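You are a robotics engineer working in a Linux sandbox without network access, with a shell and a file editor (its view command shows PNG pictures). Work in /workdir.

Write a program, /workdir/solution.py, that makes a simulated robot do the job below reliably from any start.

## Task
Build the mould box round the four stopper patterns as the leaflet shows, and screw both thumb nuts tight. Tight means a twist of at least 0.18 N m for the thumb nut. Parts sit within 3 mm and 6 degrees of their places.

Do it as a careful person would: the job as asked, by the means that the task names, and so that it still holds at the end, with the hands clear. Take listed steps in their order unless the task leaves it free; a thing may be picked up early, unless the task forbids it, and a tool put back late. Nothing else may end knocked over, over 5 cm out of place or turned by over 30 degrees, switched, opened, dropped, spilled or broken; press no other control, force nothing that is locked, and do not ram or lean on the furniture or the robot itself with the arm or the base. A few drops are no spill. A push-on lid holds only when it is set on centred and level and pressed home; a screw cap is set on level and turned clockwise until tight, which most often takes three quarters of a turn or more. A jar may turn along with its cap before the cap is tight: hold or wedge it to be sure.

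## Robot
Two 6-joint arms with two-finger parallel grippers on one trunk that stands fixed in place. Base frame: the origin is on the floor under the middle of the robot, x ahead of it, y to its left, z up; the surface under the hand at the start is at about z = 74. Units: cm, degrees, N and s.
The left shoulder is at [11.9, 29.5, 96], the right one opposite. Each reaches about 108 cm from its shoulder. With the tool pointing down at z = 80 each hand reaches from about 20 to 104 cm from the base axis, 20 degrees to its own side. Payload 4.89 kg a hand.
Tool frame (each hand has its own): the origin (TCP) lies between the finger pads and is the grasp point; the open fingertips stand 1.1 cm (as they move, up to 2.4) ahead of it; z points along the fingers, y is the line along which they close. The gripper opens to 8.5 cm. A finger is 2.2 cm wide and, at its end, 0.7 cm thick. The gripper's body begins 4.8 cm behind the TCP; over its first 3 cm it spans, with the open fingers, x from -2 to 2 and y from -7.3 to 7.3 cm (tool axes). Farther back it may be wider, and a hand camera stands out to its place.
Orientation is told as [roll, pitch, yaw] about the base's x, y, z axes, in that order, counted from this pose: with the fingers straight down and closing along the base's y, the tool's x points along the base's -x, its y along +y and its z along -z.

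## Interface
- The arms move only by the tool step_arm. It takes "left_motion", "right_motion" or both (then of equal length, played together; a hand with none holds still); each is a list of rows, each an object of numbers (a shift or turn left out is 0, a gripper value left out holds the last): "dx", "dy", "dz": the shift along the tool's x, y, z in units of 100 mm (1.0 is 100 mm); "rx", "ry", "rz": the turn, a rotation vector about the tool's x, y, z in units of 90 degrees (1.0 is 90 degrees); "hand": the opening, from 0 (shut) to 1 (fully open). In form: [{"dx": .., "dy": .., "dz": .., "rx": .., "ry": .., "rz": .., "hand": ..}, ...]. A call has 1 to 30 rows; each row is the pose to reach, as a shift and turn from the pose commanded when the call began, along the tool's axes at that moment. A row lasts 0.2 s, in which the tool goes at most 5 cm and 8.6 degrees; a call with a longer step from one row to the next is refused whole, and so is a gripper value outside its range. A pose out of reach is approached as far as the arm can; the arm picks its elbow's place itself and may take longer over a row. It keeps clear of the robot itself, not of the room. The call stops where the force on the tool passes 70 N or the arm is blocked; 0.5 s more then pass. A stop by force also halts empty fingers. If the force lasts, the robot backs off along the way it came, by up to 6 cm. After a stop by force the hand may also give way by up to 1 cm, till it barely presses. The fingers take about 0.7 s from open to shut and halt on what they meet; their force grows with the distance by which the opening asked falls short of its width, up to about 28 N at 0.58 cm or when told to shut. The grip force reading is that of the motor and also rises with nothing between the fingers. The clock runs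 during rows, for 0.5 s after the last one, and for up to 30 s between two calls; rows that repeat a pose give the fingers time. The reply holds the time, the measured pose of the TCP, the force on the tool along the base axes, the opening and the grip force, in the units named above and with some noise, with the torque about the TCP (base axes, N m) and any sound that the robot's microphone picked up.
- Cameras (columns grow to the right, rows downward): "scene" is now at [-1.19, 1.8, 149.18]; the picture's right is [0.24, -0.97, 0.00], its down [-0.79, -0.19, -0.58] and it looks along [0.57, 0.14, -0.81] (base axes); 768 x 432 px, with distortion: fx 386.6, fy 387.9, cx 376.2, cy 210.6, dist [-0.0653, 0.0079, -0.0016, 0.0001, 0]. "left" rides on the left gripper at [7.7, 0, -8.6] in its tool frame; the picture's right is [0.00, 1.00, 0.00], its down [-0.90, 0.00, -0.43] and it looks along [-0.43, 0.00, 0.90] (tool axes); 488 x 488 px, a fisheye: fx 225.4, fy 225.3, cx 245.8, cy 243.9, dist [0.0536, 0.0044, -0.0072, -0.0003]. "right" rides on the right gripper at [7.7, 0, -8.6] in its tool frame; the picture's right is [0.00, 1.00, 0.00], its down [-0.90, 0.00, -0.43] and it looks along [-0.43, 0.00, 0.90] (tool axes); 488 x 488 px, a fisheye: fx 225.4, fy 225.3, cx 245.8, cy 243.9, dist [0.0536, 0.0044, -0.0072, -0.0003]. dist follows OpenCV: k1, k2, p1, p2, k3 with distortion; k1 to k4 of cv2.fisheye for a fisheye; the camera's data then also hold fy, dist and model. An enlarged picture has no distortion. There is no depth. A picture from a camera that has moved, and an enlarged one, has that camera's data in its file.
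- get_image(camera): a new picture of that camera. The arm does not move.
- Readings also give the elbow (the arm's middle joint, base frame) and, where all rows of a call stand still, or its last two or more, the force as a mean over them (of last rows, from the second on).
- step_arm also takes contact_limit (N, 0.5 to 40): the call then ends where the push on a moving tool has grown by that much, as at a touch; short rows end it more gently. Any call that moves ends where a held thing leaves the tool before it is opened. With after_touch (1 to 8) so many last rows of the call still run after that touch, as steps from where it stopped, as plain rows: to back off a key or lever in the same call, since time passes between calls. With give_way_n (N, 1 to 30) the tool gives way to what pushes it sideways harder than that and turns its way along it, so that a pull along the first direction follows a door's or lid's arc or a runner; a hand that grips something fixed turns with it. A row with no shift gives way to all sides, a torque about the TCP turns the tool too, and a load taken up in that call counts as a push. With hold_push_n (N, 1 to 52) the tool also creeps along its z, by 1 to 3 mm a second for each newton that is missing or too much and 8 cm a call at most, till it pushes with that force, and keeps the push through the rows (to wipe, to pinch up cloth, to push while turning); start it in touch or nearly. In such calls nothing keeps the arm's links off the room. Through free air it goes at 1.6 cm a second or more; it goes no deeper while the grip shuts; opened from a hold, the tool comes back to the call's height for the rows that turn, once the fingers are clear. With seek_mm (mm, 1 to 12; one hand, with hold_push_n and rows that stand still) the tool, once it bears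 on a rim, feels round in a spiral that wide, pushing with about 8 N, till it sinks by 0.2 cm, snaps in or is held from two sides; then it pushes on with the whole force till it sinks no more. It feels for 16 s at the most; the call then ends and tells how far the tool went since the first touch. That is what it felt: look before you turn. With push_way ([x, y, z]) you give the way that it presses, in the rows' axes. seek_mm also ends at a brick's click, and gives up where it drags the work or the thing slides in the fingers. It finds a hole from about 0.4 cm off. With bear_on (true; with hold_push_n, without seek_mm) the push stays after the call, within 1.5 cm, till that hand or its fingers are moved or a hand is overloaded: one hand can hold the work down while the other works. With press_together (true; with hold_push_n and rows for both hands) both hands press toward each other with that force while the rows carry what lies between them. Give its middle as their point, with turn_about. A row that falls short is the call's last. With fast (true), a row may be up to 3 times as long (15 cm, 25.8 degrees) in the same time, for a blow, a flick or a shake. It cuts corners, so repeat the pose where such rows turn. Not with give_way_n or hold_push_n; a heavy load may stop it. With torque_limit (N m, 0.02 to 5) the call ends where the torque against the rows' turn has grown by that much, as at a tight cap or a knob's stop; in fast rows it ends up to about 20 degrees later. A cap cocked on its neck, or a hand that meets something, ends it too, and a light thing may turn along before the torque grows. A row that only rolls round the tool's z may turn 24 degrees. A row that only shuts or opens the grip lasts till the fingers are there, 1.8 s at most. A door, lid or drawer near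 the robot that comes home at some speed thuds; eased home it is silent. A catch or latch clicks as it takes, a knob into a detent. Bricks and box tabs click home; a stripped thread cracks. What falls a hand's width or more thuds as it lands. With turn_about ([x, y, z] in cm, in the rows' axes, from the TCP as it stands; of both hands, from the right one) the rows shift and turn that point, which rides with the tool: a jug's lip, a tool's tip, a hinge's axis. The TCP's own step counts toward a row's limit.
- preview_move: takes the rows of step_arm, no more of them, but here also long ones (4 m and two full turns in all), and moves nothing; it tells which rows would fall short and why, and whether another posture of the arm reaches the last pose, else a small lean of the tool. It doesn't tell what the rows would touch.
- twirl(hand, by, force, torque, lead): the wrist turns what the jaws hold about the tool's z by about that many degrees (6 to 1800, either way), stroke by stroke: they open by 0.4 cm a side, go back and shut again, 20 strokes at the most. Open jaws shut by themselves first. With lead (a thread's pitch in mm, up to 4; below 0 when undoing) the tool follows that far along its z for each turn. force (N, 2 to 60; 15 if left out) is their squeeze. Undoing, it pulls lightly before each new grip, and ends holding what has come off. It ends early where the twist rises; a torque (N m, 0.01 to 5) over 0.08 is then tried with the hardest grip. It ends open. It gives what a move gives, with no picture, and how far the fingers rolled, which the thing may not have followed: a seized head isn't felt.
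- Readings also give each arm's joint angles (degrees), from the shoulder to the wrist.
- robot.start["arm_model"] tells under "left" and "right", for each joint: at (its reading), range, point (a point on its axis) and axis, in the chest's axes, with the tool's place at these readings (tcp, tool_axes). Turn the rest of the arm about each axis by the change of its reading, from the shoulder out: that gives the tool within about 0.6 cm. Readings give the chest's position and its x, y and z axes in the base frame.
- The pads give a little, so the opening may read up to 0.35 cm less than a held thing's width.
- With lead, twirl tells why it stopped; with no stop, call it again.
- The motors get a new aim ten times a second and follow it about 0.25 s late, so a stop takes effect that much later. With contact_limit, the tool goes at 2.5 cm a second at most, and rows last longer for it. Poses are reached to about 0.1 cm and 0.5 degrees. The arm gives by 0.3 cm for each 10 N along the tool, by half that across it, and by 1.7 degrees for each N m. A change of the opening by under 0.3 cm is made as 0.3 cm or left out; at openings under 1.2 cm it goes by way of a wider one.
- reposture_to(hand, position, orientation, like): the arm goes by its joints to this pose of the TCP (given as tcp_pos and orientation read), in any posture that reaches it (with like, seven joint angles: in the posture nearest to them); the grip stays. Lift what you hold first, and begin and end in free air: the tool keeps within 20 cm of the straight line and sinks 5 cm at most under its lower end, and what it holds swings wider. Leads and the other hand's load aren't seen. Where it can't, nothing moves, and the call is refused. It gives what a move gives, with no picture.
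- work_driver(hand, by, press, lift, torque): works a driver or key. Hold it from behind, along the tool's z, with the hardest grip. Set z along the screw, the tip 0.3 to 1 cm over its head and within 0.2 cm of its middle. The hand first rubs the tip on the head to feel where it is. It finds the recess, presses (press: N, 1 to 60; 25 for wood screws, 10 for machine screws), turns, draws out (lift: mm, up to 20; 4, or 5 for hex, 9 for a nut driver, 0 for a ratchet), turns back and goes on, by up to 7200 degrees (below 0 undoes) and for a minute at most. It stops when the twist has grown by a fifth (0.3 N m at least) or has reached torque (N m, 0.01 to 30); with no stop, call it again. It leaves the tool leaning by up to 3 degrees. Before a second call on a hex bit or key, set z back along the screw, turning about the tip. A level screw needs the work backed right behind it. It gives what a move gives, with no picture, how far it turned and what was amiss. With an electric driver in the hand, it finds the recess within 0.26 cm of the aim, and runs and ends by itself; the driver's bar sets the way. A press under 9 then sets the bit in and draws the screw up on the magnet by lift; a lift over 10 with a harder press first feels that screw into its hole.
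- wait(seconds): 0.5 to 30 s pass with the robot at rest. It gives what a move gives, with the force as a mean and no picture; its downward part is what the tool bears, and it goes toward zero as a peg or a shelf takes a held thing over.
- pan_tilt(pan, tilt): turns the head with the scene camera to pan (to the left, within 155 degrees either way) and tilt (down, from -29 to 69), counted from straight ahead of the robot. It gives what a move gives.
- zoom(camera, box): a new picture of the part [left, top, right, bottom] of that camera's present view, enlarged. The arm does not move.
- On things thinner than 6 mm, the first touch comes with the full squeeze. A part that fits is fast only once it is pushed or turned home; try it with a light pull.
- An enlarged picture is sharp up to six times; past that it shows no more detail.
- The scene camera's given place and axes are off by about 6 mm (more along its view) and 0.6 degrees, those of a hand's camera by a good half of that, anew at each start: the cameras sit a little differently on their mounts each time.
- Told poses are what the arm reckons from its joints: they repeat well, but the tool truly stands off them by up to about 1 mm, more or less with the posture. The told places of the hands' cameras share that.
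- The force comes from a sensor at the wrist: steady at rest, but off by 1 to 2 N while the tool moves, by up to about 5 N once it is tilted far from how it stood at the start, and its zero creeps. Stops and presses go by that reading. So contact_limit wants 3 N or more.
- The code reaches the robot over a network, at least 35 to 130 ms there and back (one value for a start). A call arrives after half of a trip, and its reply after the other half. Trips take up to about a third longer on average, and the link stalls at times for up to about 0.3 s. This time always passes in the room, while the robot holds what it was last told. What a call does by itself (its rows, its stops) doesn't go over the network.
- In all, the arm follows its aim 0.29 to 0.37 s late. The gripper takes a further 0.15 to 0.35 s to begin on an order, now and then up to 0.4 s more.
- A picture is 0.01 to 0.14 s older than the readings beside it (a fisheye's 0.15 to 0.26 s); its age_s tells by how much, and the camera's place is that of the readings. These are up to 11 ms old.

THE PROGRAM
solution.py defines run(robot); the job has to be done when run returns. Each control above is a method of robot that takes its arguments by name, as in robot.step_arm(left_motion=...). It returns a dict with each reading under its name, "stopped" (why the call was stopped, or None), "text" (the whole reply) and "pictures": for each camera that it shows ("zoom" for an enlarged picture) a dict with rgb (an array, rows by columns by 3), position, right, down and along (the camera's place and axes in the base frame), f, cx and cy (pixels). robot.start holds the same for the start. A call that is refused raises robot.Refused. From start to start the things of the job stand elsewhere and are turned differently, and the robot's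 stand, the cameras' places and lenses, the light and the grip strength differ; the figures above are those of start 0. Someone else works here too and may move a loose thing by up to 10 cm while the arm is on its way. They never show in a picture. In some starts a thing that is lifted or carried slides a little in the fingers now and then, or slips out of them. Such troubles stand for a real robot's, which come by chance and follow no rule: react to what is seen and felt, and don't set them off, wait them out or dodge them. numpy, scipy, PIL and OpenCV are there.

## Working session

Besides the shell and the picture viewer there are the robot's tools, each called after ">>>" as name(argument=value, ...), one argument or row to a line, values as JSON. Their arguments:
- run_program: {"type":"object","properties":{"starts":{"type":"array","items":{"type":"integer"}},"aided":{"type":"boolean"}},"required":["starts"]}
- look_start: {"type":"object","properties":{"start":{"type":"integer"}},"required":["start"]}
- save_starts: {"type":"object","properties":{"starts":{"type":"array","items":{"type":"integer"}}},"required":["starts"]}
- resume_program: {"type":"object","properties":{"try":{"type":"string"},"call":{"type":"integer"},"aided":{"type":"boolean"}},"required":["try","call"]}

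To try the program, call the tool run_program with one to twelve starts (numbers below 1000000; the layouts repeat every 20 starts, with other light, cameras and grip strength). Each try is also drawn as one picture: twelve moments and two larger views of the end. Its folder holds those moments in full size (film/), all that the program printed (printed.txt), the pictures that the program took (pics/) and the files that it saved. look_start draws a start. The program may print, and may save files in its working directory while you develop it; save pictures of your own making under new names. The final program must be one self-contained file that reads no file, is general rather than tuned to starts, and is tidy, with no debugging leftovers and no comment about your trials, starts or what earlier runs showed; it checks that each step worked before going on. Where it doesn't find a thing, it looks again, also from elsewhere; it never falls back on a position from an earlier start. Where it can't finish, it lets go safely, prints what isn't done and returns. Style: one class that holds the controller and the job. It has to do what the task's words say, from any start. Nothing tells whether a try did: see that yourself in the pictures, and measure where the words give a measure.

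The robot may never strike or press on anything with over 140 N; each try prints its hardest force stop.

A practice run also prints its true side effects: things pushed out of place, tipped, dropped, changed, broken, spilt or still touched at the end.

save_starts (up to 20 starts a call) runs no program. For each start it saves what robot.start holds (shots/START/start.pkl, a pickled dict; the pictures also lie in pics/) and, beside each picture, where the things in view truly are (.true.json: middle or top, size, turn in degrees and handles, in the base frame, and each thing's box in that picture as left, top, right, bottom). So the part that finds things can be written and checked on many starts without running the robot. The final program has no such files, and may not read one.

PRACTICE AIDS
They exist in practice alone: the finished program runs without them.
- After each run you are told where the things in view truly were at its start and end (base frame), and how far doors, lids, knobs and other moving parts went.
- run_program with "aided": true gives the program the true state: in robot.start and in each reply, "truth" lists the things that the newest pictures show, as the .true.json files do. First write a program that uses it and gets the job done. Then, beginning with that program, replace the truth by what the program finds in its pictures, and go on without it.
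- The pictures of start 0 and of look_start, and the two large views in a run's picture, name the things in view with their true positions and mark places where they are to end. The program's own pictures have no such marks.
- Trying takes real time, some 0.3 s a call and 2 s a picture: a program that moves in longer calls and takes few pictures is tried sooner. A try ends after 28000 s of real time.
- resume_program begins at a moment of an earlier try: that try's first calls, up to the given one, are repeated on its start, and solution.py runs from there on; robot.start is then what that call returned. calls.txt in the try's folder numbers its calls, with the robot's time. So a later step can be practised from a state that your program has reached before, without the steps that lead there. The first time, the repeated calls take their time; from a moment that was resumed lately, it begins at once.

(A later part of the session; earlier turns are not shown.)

View /workdir/view/a.png

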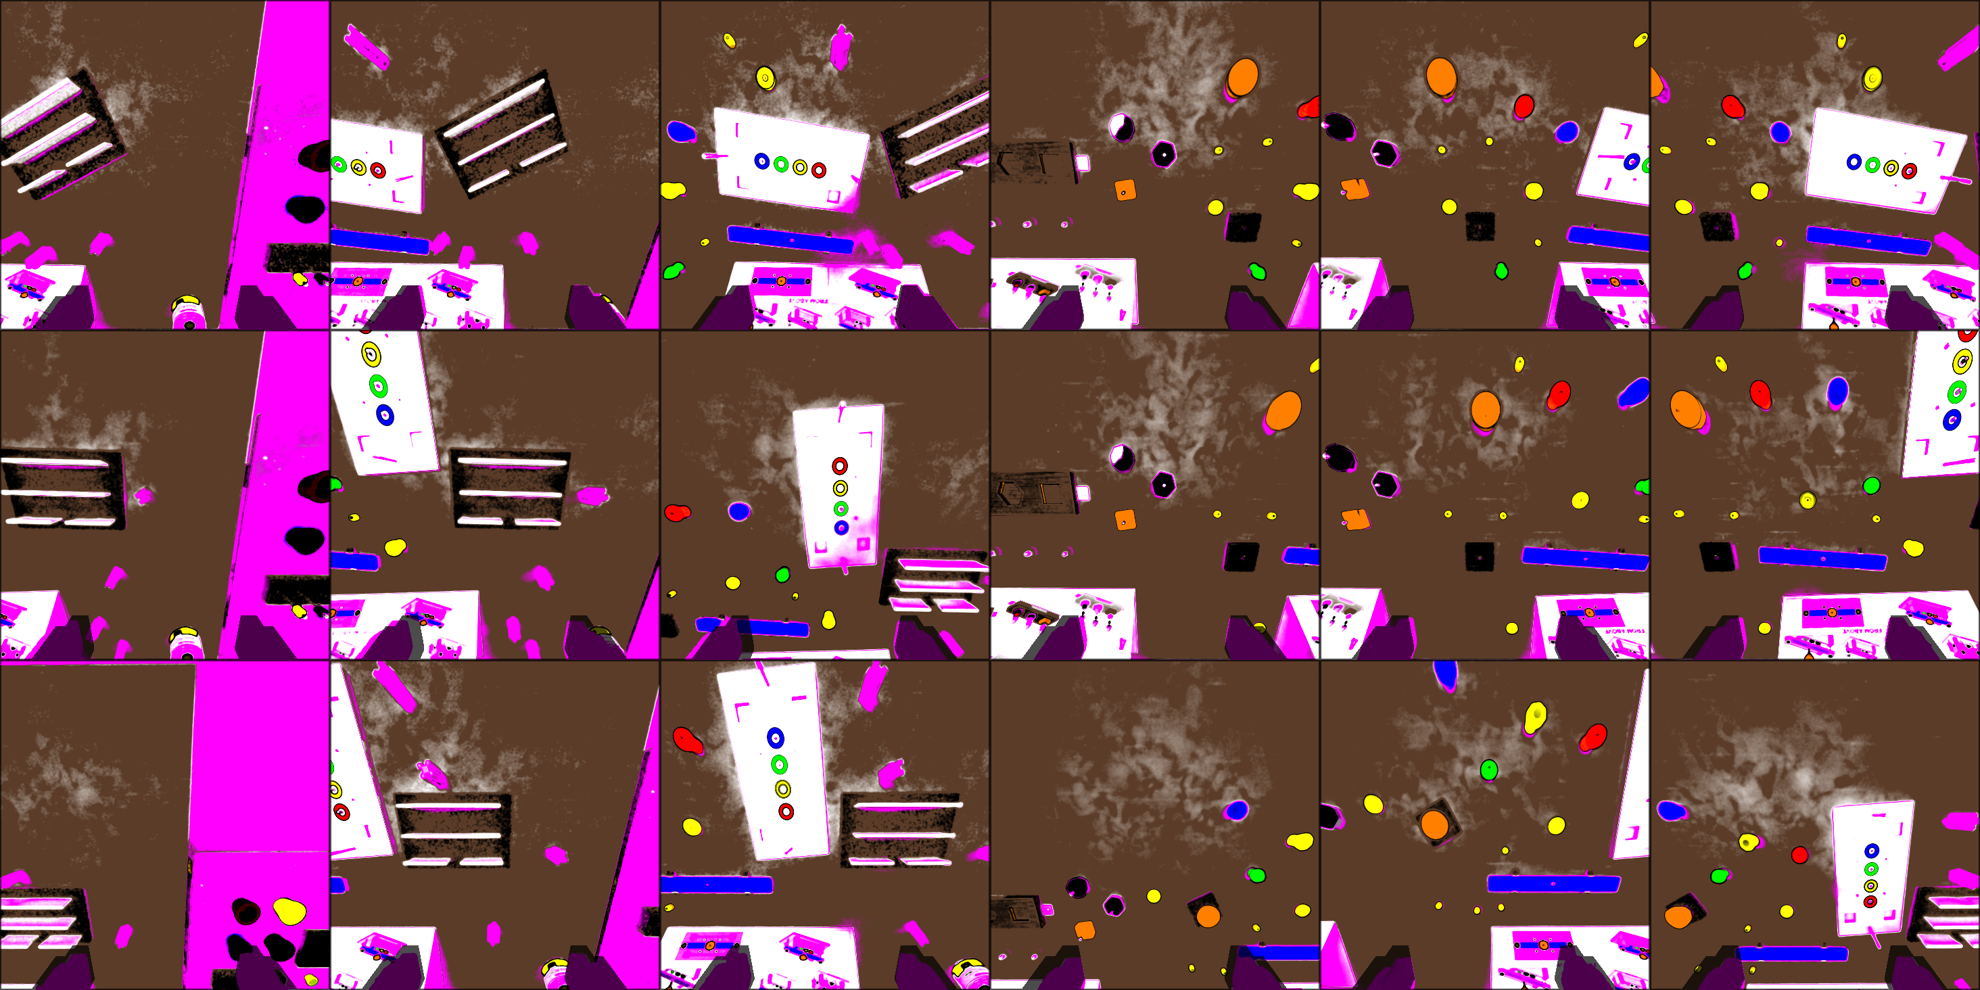

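```bash
cd /workdir && ls && wc -l src/* dev/*.py && cat src/a_core.py
```

```text
dev
pics
runs
shots
solution.py
src
start0
view
  455 src/a_core.py
   71 dev/cal0.py
   12 dev/e1.py
   29 dev/e2.py
   21 dev/e3.py
   30 dev/e4.py
   18 dev/e5.py
   59 dev/lib0.py
    9 dev/mont.py
   26 dev/off.py
   26 dev/rect.py
    6 dev/t.py
  762 total
"""Builds the mould box of the leaflet with two arms and their hand cameras.

Lengths are in cm and angles in degrees. A pose is a 4 x 4 matrix. A part's own
frame has its origin in the middle of its foot and z upward, as it is built in.
"""
from types import SimpleNamespace

import cv2
import numpy as np
from scipy import ndimage
from scipy.optimize import least_squares
from scipy.spatial.transform import Rotation

# ---------------------------------------------------------------------- geometry

UP = np.array([0.0, 0.0, 1.0])
TOOL_DOWN = np.diag([-1.0, 1.0, -1.0])


def turn(vector):
    return Rotation.from_rotvec(np.asarray(vector, float), degrees=True).as_matrix()


def turn_vector(matrix):
    return Rotation.from_matrix(matrix[:3, :3]).as_rotvec(degrees=True)


def pose(place=(0, 0, 0), axes=np.eye(3)):
    matrix = np.eye(4)
    matrix[:3, :3], matrix[:3, 3] = axes, place
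    return matrix


def upright(x, y, z, yaw=0.0):
    return pose((x, y, z), turn((0, 0, yaw)))


def nudge(step):
    """The pose of a shift (first three numbers) and a rotation vector (last three)."""
    return pose(step[:3], turn(step[3:]))


def raised(frame, height):
    return pose(height * UP) @ frame


def inverse(frame):
    return pose(-frame[:3, :3].T @ frame[:3, 3], frame[:3, :3].T)


def carry(frame, points):
    return np.asarray(points, float) @ frame[:3, :3].T + frame[:3, 3]


def yaw_of(frame):
    return np.degrees(np.arctan2(frame[1, 0], frame[0, 0]))


def tilt_of(frame):
    return np.degrees(np.arccos(np.clip(frame[2, 2], -1, 1)))


def wrap(angle, period=360.0):
    return (angle + period / 2) % period - period / 2


def gap(first, second):
    """The distance of two poses, seen from above."""
    return float(np.hypot(*(first[:2, 3] - second[:2, 3])))


def circle(radius, z, x=0.0, y=0.0, count=40):
    angle = np.linspace(0, 2 * np.pi, count, endpoint=False)
    return np.c_[x + radius * np.cos(angle), y + radius * np.sin(angle), np.full(count, z)]


def rectangle(half_x, half_y, z, x=0.0, y=0.0):
    return np.array([(x + i * half_x, y + j * half_y, z)
                     for i, j in ((1, 1), (-1, 1), (-1, -1), (1, -1))], float)


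def lathe(profile, x=0.0, y=0.0, count=40):
    """The corners of a convex body of revolution, from its (radius, z) profile."""
    return np.vstack([circle(radius, z, x, y, count) for radius, z in profile])


def block(half_x, half_y, low, high, x=0.0, y=0.0, bevel=0.0):
    levels = [(0, low), (0, high)] if not bevel else [
        (bevel, low), (0, low + bevel), (0, high - bevel), (bevel, high)]
    return np.vstack([rectangle(half_x - cut, half_y - cut, z, x, y) for cut, z in levels])


# ---------------------------------------------------------------------- the kit

TABLE = 74.0
DECK = 1.75                         # the top of the base plate, over its foot
QUARTERS = ((1, 1), (-1, 1), (-1, -1), (1, -1))
RING_X = {"red": -5.1, "yellow": -1.7, "green": 1.7, "blue": 5.1}
DOME_PINS = [(3.4 * i, 2.72 * j) for i, j in QUARTERS]
POCKET_X, POCKET_Y, POCKET_DEPTH = 8.47, 4.185, 1.2
POCKETS = [(POCKET_X * i, POCKET_Y * j) for i, j in QUARTERS]
STUD_X, STUD_TOP = 11.2, DECK + 7.95
WALL_HEIGHT, BAR_HEIGHT = 6.0, 1.0
SHANK = lathe([(1.04, 0), (1.04, 1.9)])


def shape(name, colour, solids, marks=(), fold=0, foot=0.0):
    """A kind of part: convex solids, closed lines on its top faces, the angle after which
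    it looks the same again (0 if round) and how high over the table it is laid out."""
    corners = np.vstack(solids)
    return SimpleNamespace(name=name, colour=colour, solids=solids, marks=list(marks), fold=fold,
                           foot=foot, half=np.abs(corners[:, :2]).max(0), height=corners[:, 2].max())


PLATE = shape("base plate", "white", [block(12.714, 6.746, 0, DECK)], fold=180, marks=(
    [circle(1.338, DECK, x) for x in RING_X.values()]
    + [rectangle(1.148, 1.148, DECK, x, y) for x, y in POCKETS]))
STUDS = [lathe([(0.29, DECK), (0.29, STUD_TOP)], i * STUD_X, count=12) for i in (-1, 1)]
PATTERNS = {
    "red": shape("ball pattern", "red", [SHANK, lathe(
        [(1.36 * np.sin(a), 3.1 + 1.36 * np.cos(a)) for a in np.linspace(0.05, 2.6, 16)])]),
    "yellow": shape("faceted pattern", "yellow", [SHANK, lathe(
        [(0.95, 1.9), (1.41, 2.55), (1.41, 3.75), (0.72, 4.5)], count=8)], fold=45),
    "green": shape("pointed pattern", "green", [SHANK, lathe(
        [(0.9, 1.9), (1.22, 2.17), (1.3, 2.6), (1.2, 3.2), (0.8, 4.07), (0.2, 5.0)])]),
    "blue": shape("drum pattern", "blue", [SHANK, lathe(
        [(1.1, 1.9), (1.3, 2.15), (1.3, 3.7), (1.12, 3.95)])]),
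}
DOME = shape("locating dome", "yellow", [lathe([(0.7, 0), (0.7, 1.25), (0.52, 1.66), (0.15, 1.82)])])
POST = shape("corner post", "black", fold=90, solids=[block(0.49, 0.49, 0, 6.95)] + [
    block(0.37, 0.37, 0, 6.95, 0.61 * i, 0.61 * j, bevel=0.1) for i, j in QUARTERS])
LONG_WALL = shape("long wall", "white", [block(7.93, 0.2, 0, WALL_HEIGHT)], fold=180, foot=0.5)
SHORT_WALL = shape("short wall", "white", [block(3.65, 0.2, 0, WALL_HEIGHT)], fold=180, foot=0.5)
BAR = shape("clamp bar", "blue", [block(12.7, 1.3, 0, BAR_HEIGHT)], fold=180, foot=1.0, marks=[
    circle(0.45, BAR_HEIGHT, -STUD_X), circle(0.75, BAR_HEIGHT), circle(0.45, BAR_HEIGHT, STUD_X)])
NUT = shape("thumb nut", "yellow", marks=[circle(0.43, 1.45)], solids=[
    lathe([(0.75, 0), (0.75, 0.45)]), lathe([(1.36, 0.47), (1.36, 1.4), (1.31, 1.45)])])
FUNNEL = shape("funnel", "orange", [lathe([(0.58, 0), (0.58, 1.3)]),
                                    lathe([(1.1, 1.3), (2.2, 3.3), (2.2, 4.3)])])

# ---------------------------------------------------------------------- the hand


def tip_reach(opening):
    """How far the fingertips stand ahead of the TCP."""
    return float(np.interp(opening, (0.5, 1.45, 2.65, 4.43, 6.05, 8.53), (2.44, 2.42, 2.38, 2.19, 1.87, 1.07)))


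def finger_solids(opening):
    """Pads, their backs and the linkages, in the tool frame."""
    tip, inner, solids = tip_reach(opening), opening / 2, []
    for side in (-1, 1):
        linkage = [(1.5, inner, tip - 3.8), (1.5, inner + 1.4, tip - 3.7), (1.3, inner + 3.3, tip - 4.3),
                   (1.9, inner / 2, -3.6), (1.3, 7.0, -7.0), (1.5, 6.8, -8.2), (2.0, 0.5, -8.2)]
        solids += [block(1.1, 0.35, tip - 3.8, tip, y=side * (inner + 0.35)),
                   block(0.8, 0.35, tip - 4.2, tip - 0.6, y=side * (inner + 1.05)),
                   np.array([(i * x, side * y, z) for x, y, z in linkage for i in (-1, 1)])]
    return solids


PALM = block(1.5, 2.0, -8.0, -4.6)
HAND_BODY = [PALM, lathe([(3.8, -22.0), (3.8, -10.0)], count=12),
             block(1.3, 1.8, -12.0, -8.2, x=-4.3), block(1.8, 1.4, -12.0, -8.2, x=8.1)]

# ---------------------------------------------------------------------- pictures


def ramp(value, start, end):
    return np.clip((value - start) / (end - start), 0, 1)


def table_tone(rgb):
    """The table's log colour in a picture, or None where little of the table shows."""
    log = np.log(cv2.blur(rgb, (5, 5))[::4, ::4] + 6.0).reshape(-1, 3)
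    red, blue = log[:, 0] - log[:, 1], log[:, 2] - log[:, 1]
    brown = (red > 0.06) & (red < 0.45) & (blue < -0.06) & (blue > -0.4) & (log[:, 1] > 3.7)
    brown &= np.abs(red + blue) < 0.14
    if brown.mean() < 0.25:
        return None
    return np.array([np.median(channel[brown]) for channel in (red, blue, log[:, 1])])


def colour_score(view, colour):
    """How well each pixel has the colour, from 0 to 1, judged against the table's tone."""
    if colour not in view.scores:
        red, blue, light = view.tones
        warmth, edge = red - blue, red - 0.32 + 0.17 * blue
        view.scores[colour] = {
            "red": lambda: ramp(red, 0.4, 0.65) * ramp(blue, -0.55, -0.35) * ramp(blue, 0.3, 0.15),
            "green": lambda: ramp(red, -0.05, -0.3) * ramp(blue, -0.05, -0.2),
            "blue": lambda: ramp(blue, 0.2, 0.36) * ramp(red, 0.1, -0.05),
            "orange": lambda: ramp(edge, -0.08, 0.02) * ramp(blue, -0.25, -0.45),
            "yellow": lambda: ramp(edge, 0.04, -0.04) * ramp(red, -0.25, -0.1) * np.maximum(
                ramp(blue, -0.45, -0.7), ramp(blue, -0.2, -0.3) * ramp(light, 0.65, 0.8)),
            "black": lambda: ramp(np.hypot(red, blue), 0.5, 0.35) * np.maximum(
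                ramp(light, -0.45, -0.8), ramp(warmth, 0.2, 0.1) * ramp(light, 0.25, 0.05)),
            "white": lambda: (ramp(np.hypot(red, blue), 0.24, 0.14) * ramp(light, -0.5, -0.25)),
            "table": lambda: (ramp(warmth, 0.08, 0.14) * ramp(warmth, 0.62, 0.54)
                              * ramp(np.abs(red + blue), 0.12, 0.08)
                              * ramp(light, -0.9, -0.7) * ramp(light, 0.5, 0.4)),
        }[colour]().astype(np.float32)
    return view.scores[colour]


def project(view, points):
    local = carry(view.sight, points)
    return view.focal * local[..., :2] / np.maximum(local[..., 2:], 1.0) + view.centre


def point_at(view, pixel, z):
    """Where a pixel's ray meets the level z."""
    camera = inverse(view.sight)
    ray = camera[:3, :3] @ np.r_[(np.asarray(pixel) - view.centre) / view.focal, 1.0]
    return camera[:3, 3] + ray * (z - camera[2, 3]) / min(ray[2], -1e-3)


def paint(mask, outlines):
    for outline in outlines:
        hull = cv2.convexHull(np.clip(outline, -2e4, 2e4).astype(np.float32))
        cv2.fillConvexPoly(mask, np.round(hull[:, 0] * 16).astype(np.int32), 1, shift=4)
    return mask


def hide(view, solids):
    """The view with the solids (base frame) masked out as well."""
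    cover = paint(np.zeros(view.free.shape, np.uint8), [project(view, solid) for solid in solids])
    rim = 2 * int(1.5 + view.focal / 300) + 1
    return SimpleNamespace(**{**vars(view), "free": view.free * (1 - cv2.dilate(cover, np.ones((rim, rim))))})


def pick_pixels(image, pixels):
    pixels = np.asarray(pixels, np.float32)
    return cv2.remap(image, pixels[..., 0], pixels[..., 1], cv2.INTER_LINEAR)


def match(view, kind, frame, slack):
    """Slides the part's silhouette over its colour, by up to slack cm.

    Gives how well it fills the silhouette and no more (1 at best) and the shifted pose,
    or None where too little of the place shows."""
    middle = carry(frame, (0, 0, kind.height / 2))
    depth = carry(view.sight, middle)[2]
    if depth < 4:
        return None
    shrink = min(1.0, 16 * depth / view.focal)
    per_cm = shrink * view.focal / depth
    outlines = [project(view, carry(frame, solid)) * shrink for solid in kind.solids]
    rim, room = int(0.45 * per_cm + 1.5), int(slack * per_cm + 1)
    low = np.floor(np.vstack(outlines).min(0)) - rim - 1
    size = (np.ceil(np.vstack(outlines).max(0)) + rim + 2 - low).astype(int)
    if size.max() > 1500 or (low + size < 0).any() or (low > shrink * np.array(view.free.shape[::-1])).any():
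        return None
    inside = paint(np.zeros(size[::-1], np.uint8), [outline - low for outline in outlines])
    around = cv2.dilate(inside, cv2.getStructuringElement(cv2.MORPH_ELLIPSE, (2 * rim + 1,) * 2)) - inside
    warp = np.array([[shrink, 0, room - low[0]], [0, shrink, room - low[1]]])
    score, free = (cv2.warpAffine(image, warp, tuple(int(n) for n in size + 2 * room))
                   for image in (colour_score(view, kind.colour), view.free))
    means, shown = [], []
    for region in (inside.astype(np.float32), around.astype(np.float32)):
        seen = cv2.matchTemplate(free, region, cv2.TM_CCORR)
        means.append(cv2.matchTemplate(score * free, region, cv2.TM_CCORR) / np.maximum(seen, 1))
        shown.append(seen / region.sum())
    if shown[0][room, room] < 0.55 or shown[1][room, room] < 0.25:
        return None
    quality = np.where((shown[0] > 0.5) & (shown[1] > 0.2), means[0] - means[1], -1)
    row, column = np.unravel_index(quality.argmax(), quality.shape)
    pixel = project(view, middle) + np.array([column - room, row - room]) / shrink
    return float(quality.max()), pose(point_at(view, pixel, middle[2]) - middle) @ frame


def along_loop(loop, flat, spacing):
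    """Evenly spread points of a closed line and the normals of its picture there."""
    ahead = np.roll(flat, -1, 0) - flat
    length = np.linalg.norm(ahead, axis=1) + 1e-9
    marks = np.arange(spacing / 2, min(length.sum(), 6000), spacing)
    starts = np.cumsum(length) - length
    leg = np.searchsorted(starts, marks, side="right") - 1
    share = ((marks - starts[leg]) / length[leg])[:, None]
    normal = ahead[leg][:, ::-1] * (1, -1) / length[leg, None]
    return loop[leg] * (1 - share) + np.roll(loop, -1, 0)[leg] * share, normal


def trace(view, kind, frame, spacing=4.0):
    """The points of a part where the view shows an edge, their normals in the picture,
    and whether each lies on the silhouette (its normal then points outward)."""
    flats = [project(view, carry(frame, solid)) for solid in kind.solids]
    hulls = [cv2.convexHull(flat.astype(np.float32), returnPoints=False)[:, 0] for flat in flats]
    found = []
    for index, (solid, flat, hull) in enumerate(zip(kind.solids, flats, hulls)):
        points, normals = along_loop(solid[hull], flat[hull], spacing)
        pixels, keep = project(view, carry(frame, points)), np.ones(len(points), bool)
        for other in set(range(len(flats))) - {index}:
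            corners = flats[other][hulls[other]]
            outward = (np.roll(corners, -1, 0) - corners)[:, ::-1] * (1, -1)
            outward /= np.linalg.norm(outward, axis=1, keepdims=True) + 1e-9
            keep &= ((pixels + 1.5 * normals) @ outward.T - (corners * outward).sum(1)).max(1) > 1.0
        found.append((points[keep], normals[keep], np.ones(keep.sum(), bool)))
    if carry(inverse(view.sight @ frame), (0, 0, 0))[2] > kind.height:
        for mark in kind.marks:
            points, normals = along_loop(mark, project(view, carry(frame, mark)), spacing)
            found.append((points, normals, np.zeros(len(points), bool)))
    points, normals, outer = (np.concatenate(column) for column in zip(*found))
    shown = pick_pixels(view.free, project(view, carry(frame, points))[None])[0] > 0.99
    return points[shown], normals[shown], outer[shown]


def find_edges(view, kind, frame, radius):
    """Looks for each traced point's edge within radius pixels along its normal.

    Gives the points, the normals, the edges' pixels and a weight (0 where there is none)."""
    points, normals, outer = trace(view, kind, frame)
    if len(points) < 4:
        return np.zeros((0, 3)), np.zeros((0, 2)), np.zeros((0, 2)), np.zeros(0)
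    pixels = project(view, carry(frame, points))
    steps = np.arange(-radius - 3, radius + 3.1, 0.5)
    lines = pixels[:, None] + steps[:, None] * normals[:, None]
    tangents = normals[:, None, ::-1] * (1, -1)
    colours = sum(pick_pixels(view.edges, lines + side * tangents) for side in (-1, 0, 1)) / 3
    slope = np.linalg.norm(ndimage.gaussian_filter1d(colours, 1.5, axis=1, order=1), axis=2) * 2
    own = pick_pixels(colour_score(view, kind.colour), lines)
    drop = np.roll(own, 5, 1) - np.roll(own, -5, 1)
    merit = np.sqrt(slope) * np.where(outer[:, None], np.clip(0.35 + drop, 0.1, 1), 1)
    merit *= np.exp(-0.5 * (steps / (0.5 + radius)) ** 2) * (np.abs(steps) <= radius)
    merit *= (slope >= np.roll(slope, 1, 1)) & (slope >= np.roll(slope, -1, 1))
    merit *= pick_pixels(view.free, lines) > 0.99
    rows, best = np.arange(len(points)), np.clip(merit.argmax(1), 1, len(steps) - 2)
    before, peak, after = (slope[rows, best + i] for i in (-1, 0, 1))
    offset = steps[best] + 0.25 * np.clip((before - after) / (before - 2 * peak + after - 1e-9), -1, 1)
    return points, normals, pixels + offset[:, None] * normals, ramp(peak, 0.012, 0.04) * (merit.max(1) > 0)


def fit(views, kind, frame, spread, search=0.25):
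    """Pulls a part's pose onto the edges in the views.

    spread holds how far each of its six freedoms (own frame, about its middle) may be off,
    search how far the edges may be. Gives the pose and the share of edges that agree."""
    stiffness = 1 / np.maximum(np.asarray(spread, float), 1e-4) ** 2
    centre = pose((0, 0, kind.height / 2))
    total, current, support = np.zeros(6), frame, 0.0
    for share in (1.0, 0.6, 0.35, 0.2, 0.0, 0.0):
        sightings = []
        for view in views:
            depth = max(carry(view.sight, current[:3, 3])[2], 4.0)
            radius = max(2.5, share * search * view.focal / depth)
            sightings.append((view, radius, *find_edges(view, kind, current, radius)))
        for _ in range(3):
            curvature, pull, agreed = np.diag(stiffness), -stiffness * total, []
            for view, radius, points, normals, edges, weight in sightings:
                local = carry(view.sight @ current, points)
                miss = ((edges - project(view, carry(current, points))) * normals).sum(1)
                towards = np.c_[normals, -(normals * local[:, :2]).sum(1) / local[:, 2]]
                towards = towards * view.focal / local[:, 2:] @ (view.sight @ current)[:3, :3]
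                slope = np.c_[towards, np.radians(np.cross(points - centre[:3, 3], towards))]
                agreed.append((np.abs(miss) < 1.0 + view.focal / 1500) & (weight > 0))
                weight = weight / (1 + (3 * miss / radius) ** 2) / 4
                curvature = curvature + slope.T @ (slope * weight[:, None])
                pull = pull + slope.T @ (weight * miss)
            total = total + np.linalg.solve(curvature, pull)
            current = frame @ centre @ nudge(total) @ inverse(centre)
        agreed = np.concatenate(agreed)
        support = agreed.sum() / max(len(agreed), 25)
    return current, float(support)


# ---------------------------------------------------------------------- maps of the table

CELL = 0.3
MAP_X, MAP_Y = np.arange(18, 122, CELL), np.arange(-66, 80, CELL)
MAP_ORIGIN = np.array([MAP_X[0], MAP_Y[0]])
MAP_POINTS = np.dstack(np.meshgrid(MAP_X, MAP_Y, [0.0], indexing="ij"))


def from_above(view, image, z):
    """A picture laid out on the map's cells as if all that it shows were at the level z."""
    lens = np.array([[view.focal, 0, view.centre[0]], [0, view.focal, view.centre[1]], [0, 0, 1]])
    cells = np.array([[0, CELL, MAP_X[0]], [CELL, 0, MAP_Y[0]], [0, 0, z], [0, 0, 1]])
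    warp = lens @ view.sight[:3] @ cells
    ahead = warp[2, 0] * np.arange(len(MAP_Y)) + warp[2, 1] * np.arange(len(MAP_X))[:, None] + warp[2, 2] > 1
    return ahead * cv2.warpPerspective(image, warp, (len(MAP_Y), len(MAP_X)),
                                       flags=cv2.INTER_LINEAR | cv2.WARP_INVERSE_MAP)


def colour_map(views, colour, levels):
    """For each cell, the share of the views that show the colour there at the levels."""
    total, count = np.zeros((2, len(MAP_X), len(MAP_Y)), np.float32)
    for view in views:
        for z in levels:
            total += from_above(view, colour_score(view, colour) * view.free, z)
            count += from_above(view, view.free, z)
    return total / np.maximum(count, 0.7 * len(levels))


def footprint(solids, margin=0.0):
    """The map's cells under the solids (base frame)."""
    mask = paint(np.zeros((len(MAP_X), len(MAP_Y)), np.uint8),
                 [((solid[:, :2] - MAP_ORIGIN) / CELL)[:, ::-1] for solid in solids])
    size = 2 * int(round(margin / CELL)) + 1
    return cv2.dilate(mask, cv2.getStructuringElement(cv2.MORPH_ELLIPSE, (size, size))) > 0


def placed(kind, frame):
    return [carry(frame, solid) for solid in kind.solids]


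def candidates(views, kind, count, where=None):
    """The upright poses on the table at which the views best show a part's colour and plan."""
    foot = TABLE + kind.foot
    evidence = colour_map(views, kind.colour, foot + kind.height * np.array([0.45, 0.7, 0.95]))
    half = int(np.hypot(*kind.half) / CELL + 5)
    best, best_yaw = np.full(evidence.shape, -1.0, np.float32), np.zeros(evidence.shape)
    for yaw in np.arange(0, 180, 2.5) if kind.fold == 180 else [0.0]:
        plan = [(solid[:, :2] / CELL + half)[:, ::-1] for solid in placed(kind, upright(0, 0, 0, yaw))]
        inside = paint(np.zeros((2 * half + 1,) * 2, np.uint8), plan)
        around = cv2.dilate(inside, np.ones((9, 9))) - cv2.dilate(inside, np.ones((3, 3)))
        response = cv2.filter2D(evidence, -1, (inside / inside.sum() - around / around.sum()).astype(np.float32))
        best_yaw[response > best] = yaw
        best = np.maximum(best, response)
    if where is not None:
        best[~where] = -1
    found = []
    while len(found) < count and best.max() > 0.1:
        i, j = np.unravel_index(best.argmax(), best.shape)
        found.append(upright(MAP_X[i], MAP_Y[j], foot, best_yaw[i, j]))
        best[footprint(placed(kind, found[-1]), 1.0)] = -1
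    return found


def confirm(views, kind, frame, slack=0.5):
    """How well the views together show the part near the pose, and the pose they agree on."""
    best = (0.0, frame)
    for yaw in {90: range(0, 90, 15), 180: (-2, -1, 0, 1, 2)}.get(kind.fold, [0]):
        turned = frame @ upright(0, 0, 0, yaw)
        hits = sorted(filter(None, (match(view, kind, turned, slack) for view in views)), key=lambda hit: -hit[0])
        hits = hits[:int(np.ceil(0.75 * len(hits)))]
        if hits and np.mean([hit[0] for hit in hits]) > best[0]:
            place = np.median([hit[1][:3, 3] for hit in hits], axis=0)
            best = (float(np.mean([hit[0] for hit in hits])), pose(place, turned[:3, :3]))
    return best


def make_view(picture, tone, opening, mount, correction):
    """A picture with its camera, its colours against the table's tone and the hand masked out."""
    left, _, right = np.linalg.svd(np.array([picture[axis] for axis in ("right", "down", "along")]).T)
    told = pose(picture["position"], left @ right)
    rgb = picture["rgb"].astype(np.float32)
    log = np.log(cv2.GaussianBlur(rgb, (0, 0), 0.9) + 6)
    tones = (log[..., 0] - log[..., 1] - tone[0] + 0.19, log[..., 2] - log[..., 1] - tone[1] - 0.18,
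             log[..., 1] - tone[2])
    root = np.sqrt((rgb + 6) / np.exp(tone[2]))
    grey = root.mean(2, keepdims=True)
    view = SimpleNamespace(told=told, sight=inverse(told @ nudge(correction)), tool=told @ inverse(mount),
                           focal=picture["f"], centre=np.array([picture["cx"], picture["cy"]]) - 0.5,
                           tones=tones, scores={}, edges=(grey + 2 * (root - grey)).astype(np.float32),
                           free=np.pad(np.ones(np.subtract(rgb.shape[:2], 4), np.float32), 2))
    return hide(view, [carry(view.tool, solid) for solid in finger_solids(opening) + [PALM]])
```

```bash
cd /workdir && cat dev/off.py dev/lib0.py dev/mont.py && nproc && free -g
```

```text
import sys,pickle,time; sys.path[:0]=['src','dev']
from a_core import *
import a_core
from mont import mont
np.set_printoptions(precision=3,suppress=True,linewidth=200)
a=np.radians(25.54)
MOUNT=pose((7.71,0,-8.58),np.array([[0,1,0],[-np.cos(a),0,-np.sin(a)],[-np.sin(a),0,np.cos(a)]]).T)
def load(run,corr=None,tone=None):
    L=pickle.load(open(f'runs/{run}/log.pkl','rb')); V=[]; T={}
    for l in L:
        t=table_tone(l['pic']['rgb'])
        if t is not None and not (tone and l['cam'] in T): T[l['cam']]=t
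        v=make_view(l['pic'],T.get(l['cam'],np.array([.19,-.17,4.5])),l['read'].get(l['cam']+'_gripper_width',8.5),MOUNT,np.zeros(6) if corr is None else corr[l['cam']])
        v.tag=l['tag']; v.side=l['cam']; v.rgb=l['pic']['rgb']; v.read=l['read']; V.append(v)
    return V
def draw(v,kind,T,im=None,col=(0,255,255)):
    im=v.rgb.copy() if im is None else im
    p,n,o=trace(v,kind,T)
    for u in project(v,carry(T,p)):
        if 0<=u[0]<im.shape[1]-1 and 0<=u[1]<im.shape[0]-1: im[int(round(u[1])),int(round(u[0]))]=col
    return im
def classes(v):
    out=np.zeros(v.rgb.shape,np.float32)
    for c,col in dict(table=(90,60,40),white=(255,255,255),black=(255,0,255),red=(255,0,0),green=(0,255,0),blue=(0,0,255),yellow=(255,255,0),orange=(255,128,0)).items():
        s=colour_score(v,c)[...,None]; out=out*(1-s)+s*np.array(col)
    return (out*(0.3+0.7*v.free[...,None])).astype(np.uint8)
import numpy as np, time, pickle, cv2
from scipy.spatial.transform import Rotation as Rot
R0 = np.diag([-1.,1.,-1.])
def rpy(r,p,y): return Rot.from_euler('xyz',[r,p,y],degrees=True).as_matrix()@R0
def down(yaw, tilt=0):
    return Rot.from_euler('z',yaw,degrees=True).as_matrix()@Rot.from_euler('y',-tilt,degrees=True).as_matrix()@R0
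class B:
    def __init__(s, robot):
        s.r=robot; s.last=robot.start; s.n=0; s.log=[]; s.f=open('log.txt','w')
        s.cmd={h:s.pose(h) for h in('left','right')}
    def p(s,*a): print(*a,file=s.f,flush=True)
    def pose(s,h):
        return np.array(s.last[h+'_tcp_pos'],float), rpy(*s.last[h+'_orientation'])
    def move(s,h,p,R=None,hand=None,step=4.0,**kw):
        if R is None: R=s.cmd[h][1]
        for it in range(9):
            p0,Ra=s.cmd[h]
            d=Ra.T@(np.array(p,float)-p0); w=Rot.from_matrix(Ra.T@R).as_rotvec(degrees=True)
            n=int(max(1,np.ceil(np.linalg.norm(d)/step),np.ceil(np.linalg.norm(w)/8)))
            rows=[]
            for i in range(1,min(n,28)+1):
                a=i/n
                row=dict(dx=d[0]*a/10,dy=d[1]*a/10,dz=d[2]*a/10,rx=w[0]*a/90,ry=w[1]*a/90,rz=w[2]*a/90)
                if hand is not None: row['hand']=hand
                rows.append(row)
            if n<=28: rows+= [rows[-1]]*2
            t=time.time()
            s.last=s.r.step_arm(**{h+'_motion':rows},**kw)
            s.cmd[h]=(p0+Ra@d*a,Ra@Rot.from_rotvec(w*a,degrees=True).as_matrix())
            p1,R1=s.pose(h)
            s.p('move',h,np.round(p,2),'err',np.round(p1-p,2),np.round(Rot.from_matrix(R1.T@R).as_rotvec(degrees=True),2),s.last['stopped'],s.last[h+'_ft_force'],s.last[h+'_gripper_width'],'rt %.1f'%(time.time()-t),s.last['time'])
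            if s.last['stopped'] or np.linalg.norm(p1-s.cmd[h][0])>1: s.cmd[h]=s.pose(h); s.p(s.last['text'].split('time:')[0]); break
            if n<=28: break
        return s.last
    def grip(s,h,w):
        s.last=s.r.step_arm(**{h+'_motion':[dict(hand=w/8.5)]}); s.p('grip',w,s.last[h+'_gripper_width'],s.last[h+'_gripper_force'],s.last[h+'_ft_force'])
    def img(s,c,tag=''):
        r=s.r.get_image(camera=c); s.keep(r,c,c,tag); return r['pictures'][c]
    def keep(s,r,c,k,tag=''):
        s.log.append(dict(cam=c,tag=tag,pic=r['pictures'][k],read={k:v for k,v in s.last.items() if k not in('pictures','text')}))
    def cam(s,h):
        p,R=s.pose(h)
        a=np.radians(25.54)
        C=np.array([[0,1,0],[-np.cos(a),0,-np.sin(a)],[-np.sin(a),0,np.cos(a)]])
        return p+R@[7.7,0,-8.6], C@R.T
    def zoom_at(s,h,P,half,tag=''):
        c,M=s.cam(h); k=s.r.start['pictures'][h] if h in s.r.start['pictures'] else dict(f=225.4,cx=245.8,cy=243.9)
        q=M@(np.array(P,float)-c); th=np.arctan2(np.hypot(q[0],q[1]),q[2]); th*=1+0.0536*th**2
        u=k['cx']+k['f']*th*q[0]/max(1e-9,np.hypot(q[0],q[1])); v=k['cy']+k['f']*th*q[1]/max(1e-9,np.hypot(q[0],q[1]))
        r=s.r.zoom(camera=h,box=[int(max(0,u-half)),int(max(0,v-half)),int(min(488,u+half)),int(min(488,v+half))])
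        s.keep(r,h,'zoom',tag)
        return r['pictures']['zoom']
    def aim(s,h,P,dist,yaw,tilt=0,hand=None):
        R=down(yaw,tilt); a=np.radians(25.54)
        along=R@[-np.sin(a),0,np.cos(a)]
        p=np.array(P,float)-along*dist-R@[7.7,0,-8.6]
        s.move(h,p,R,hand)
    def save(s,name='log.pkl'):
        pickle.dump(s.log,open(name,'wb'))
import pickle, sys, numpy as np
from PIL import Image
def mont(ims,out,cols=4,size=None):
    ims=[Image.fromarray(i) if isinstance(i,np.ndarray) else i for i in ims]
    if size: ims=[i.resize((size,int(size*i.size[1]/i.size[0]))) for i in ims]
    w=max(i.size[0] for i in ims); h=max(i.size[1] for i in ims)
    im=Image.new('RGB',(w*cols,h*((len(ims)+cols-1)//cols)))
    for k,i in enumerate(ims): im.paste(i,((k%cols)*w,(k//cols)*h))
    im.save(out)
2
               total        used        free      shared  buff/cache   available
Mem:               3           0           3           0           0           3
Swap:              0           0           0
```

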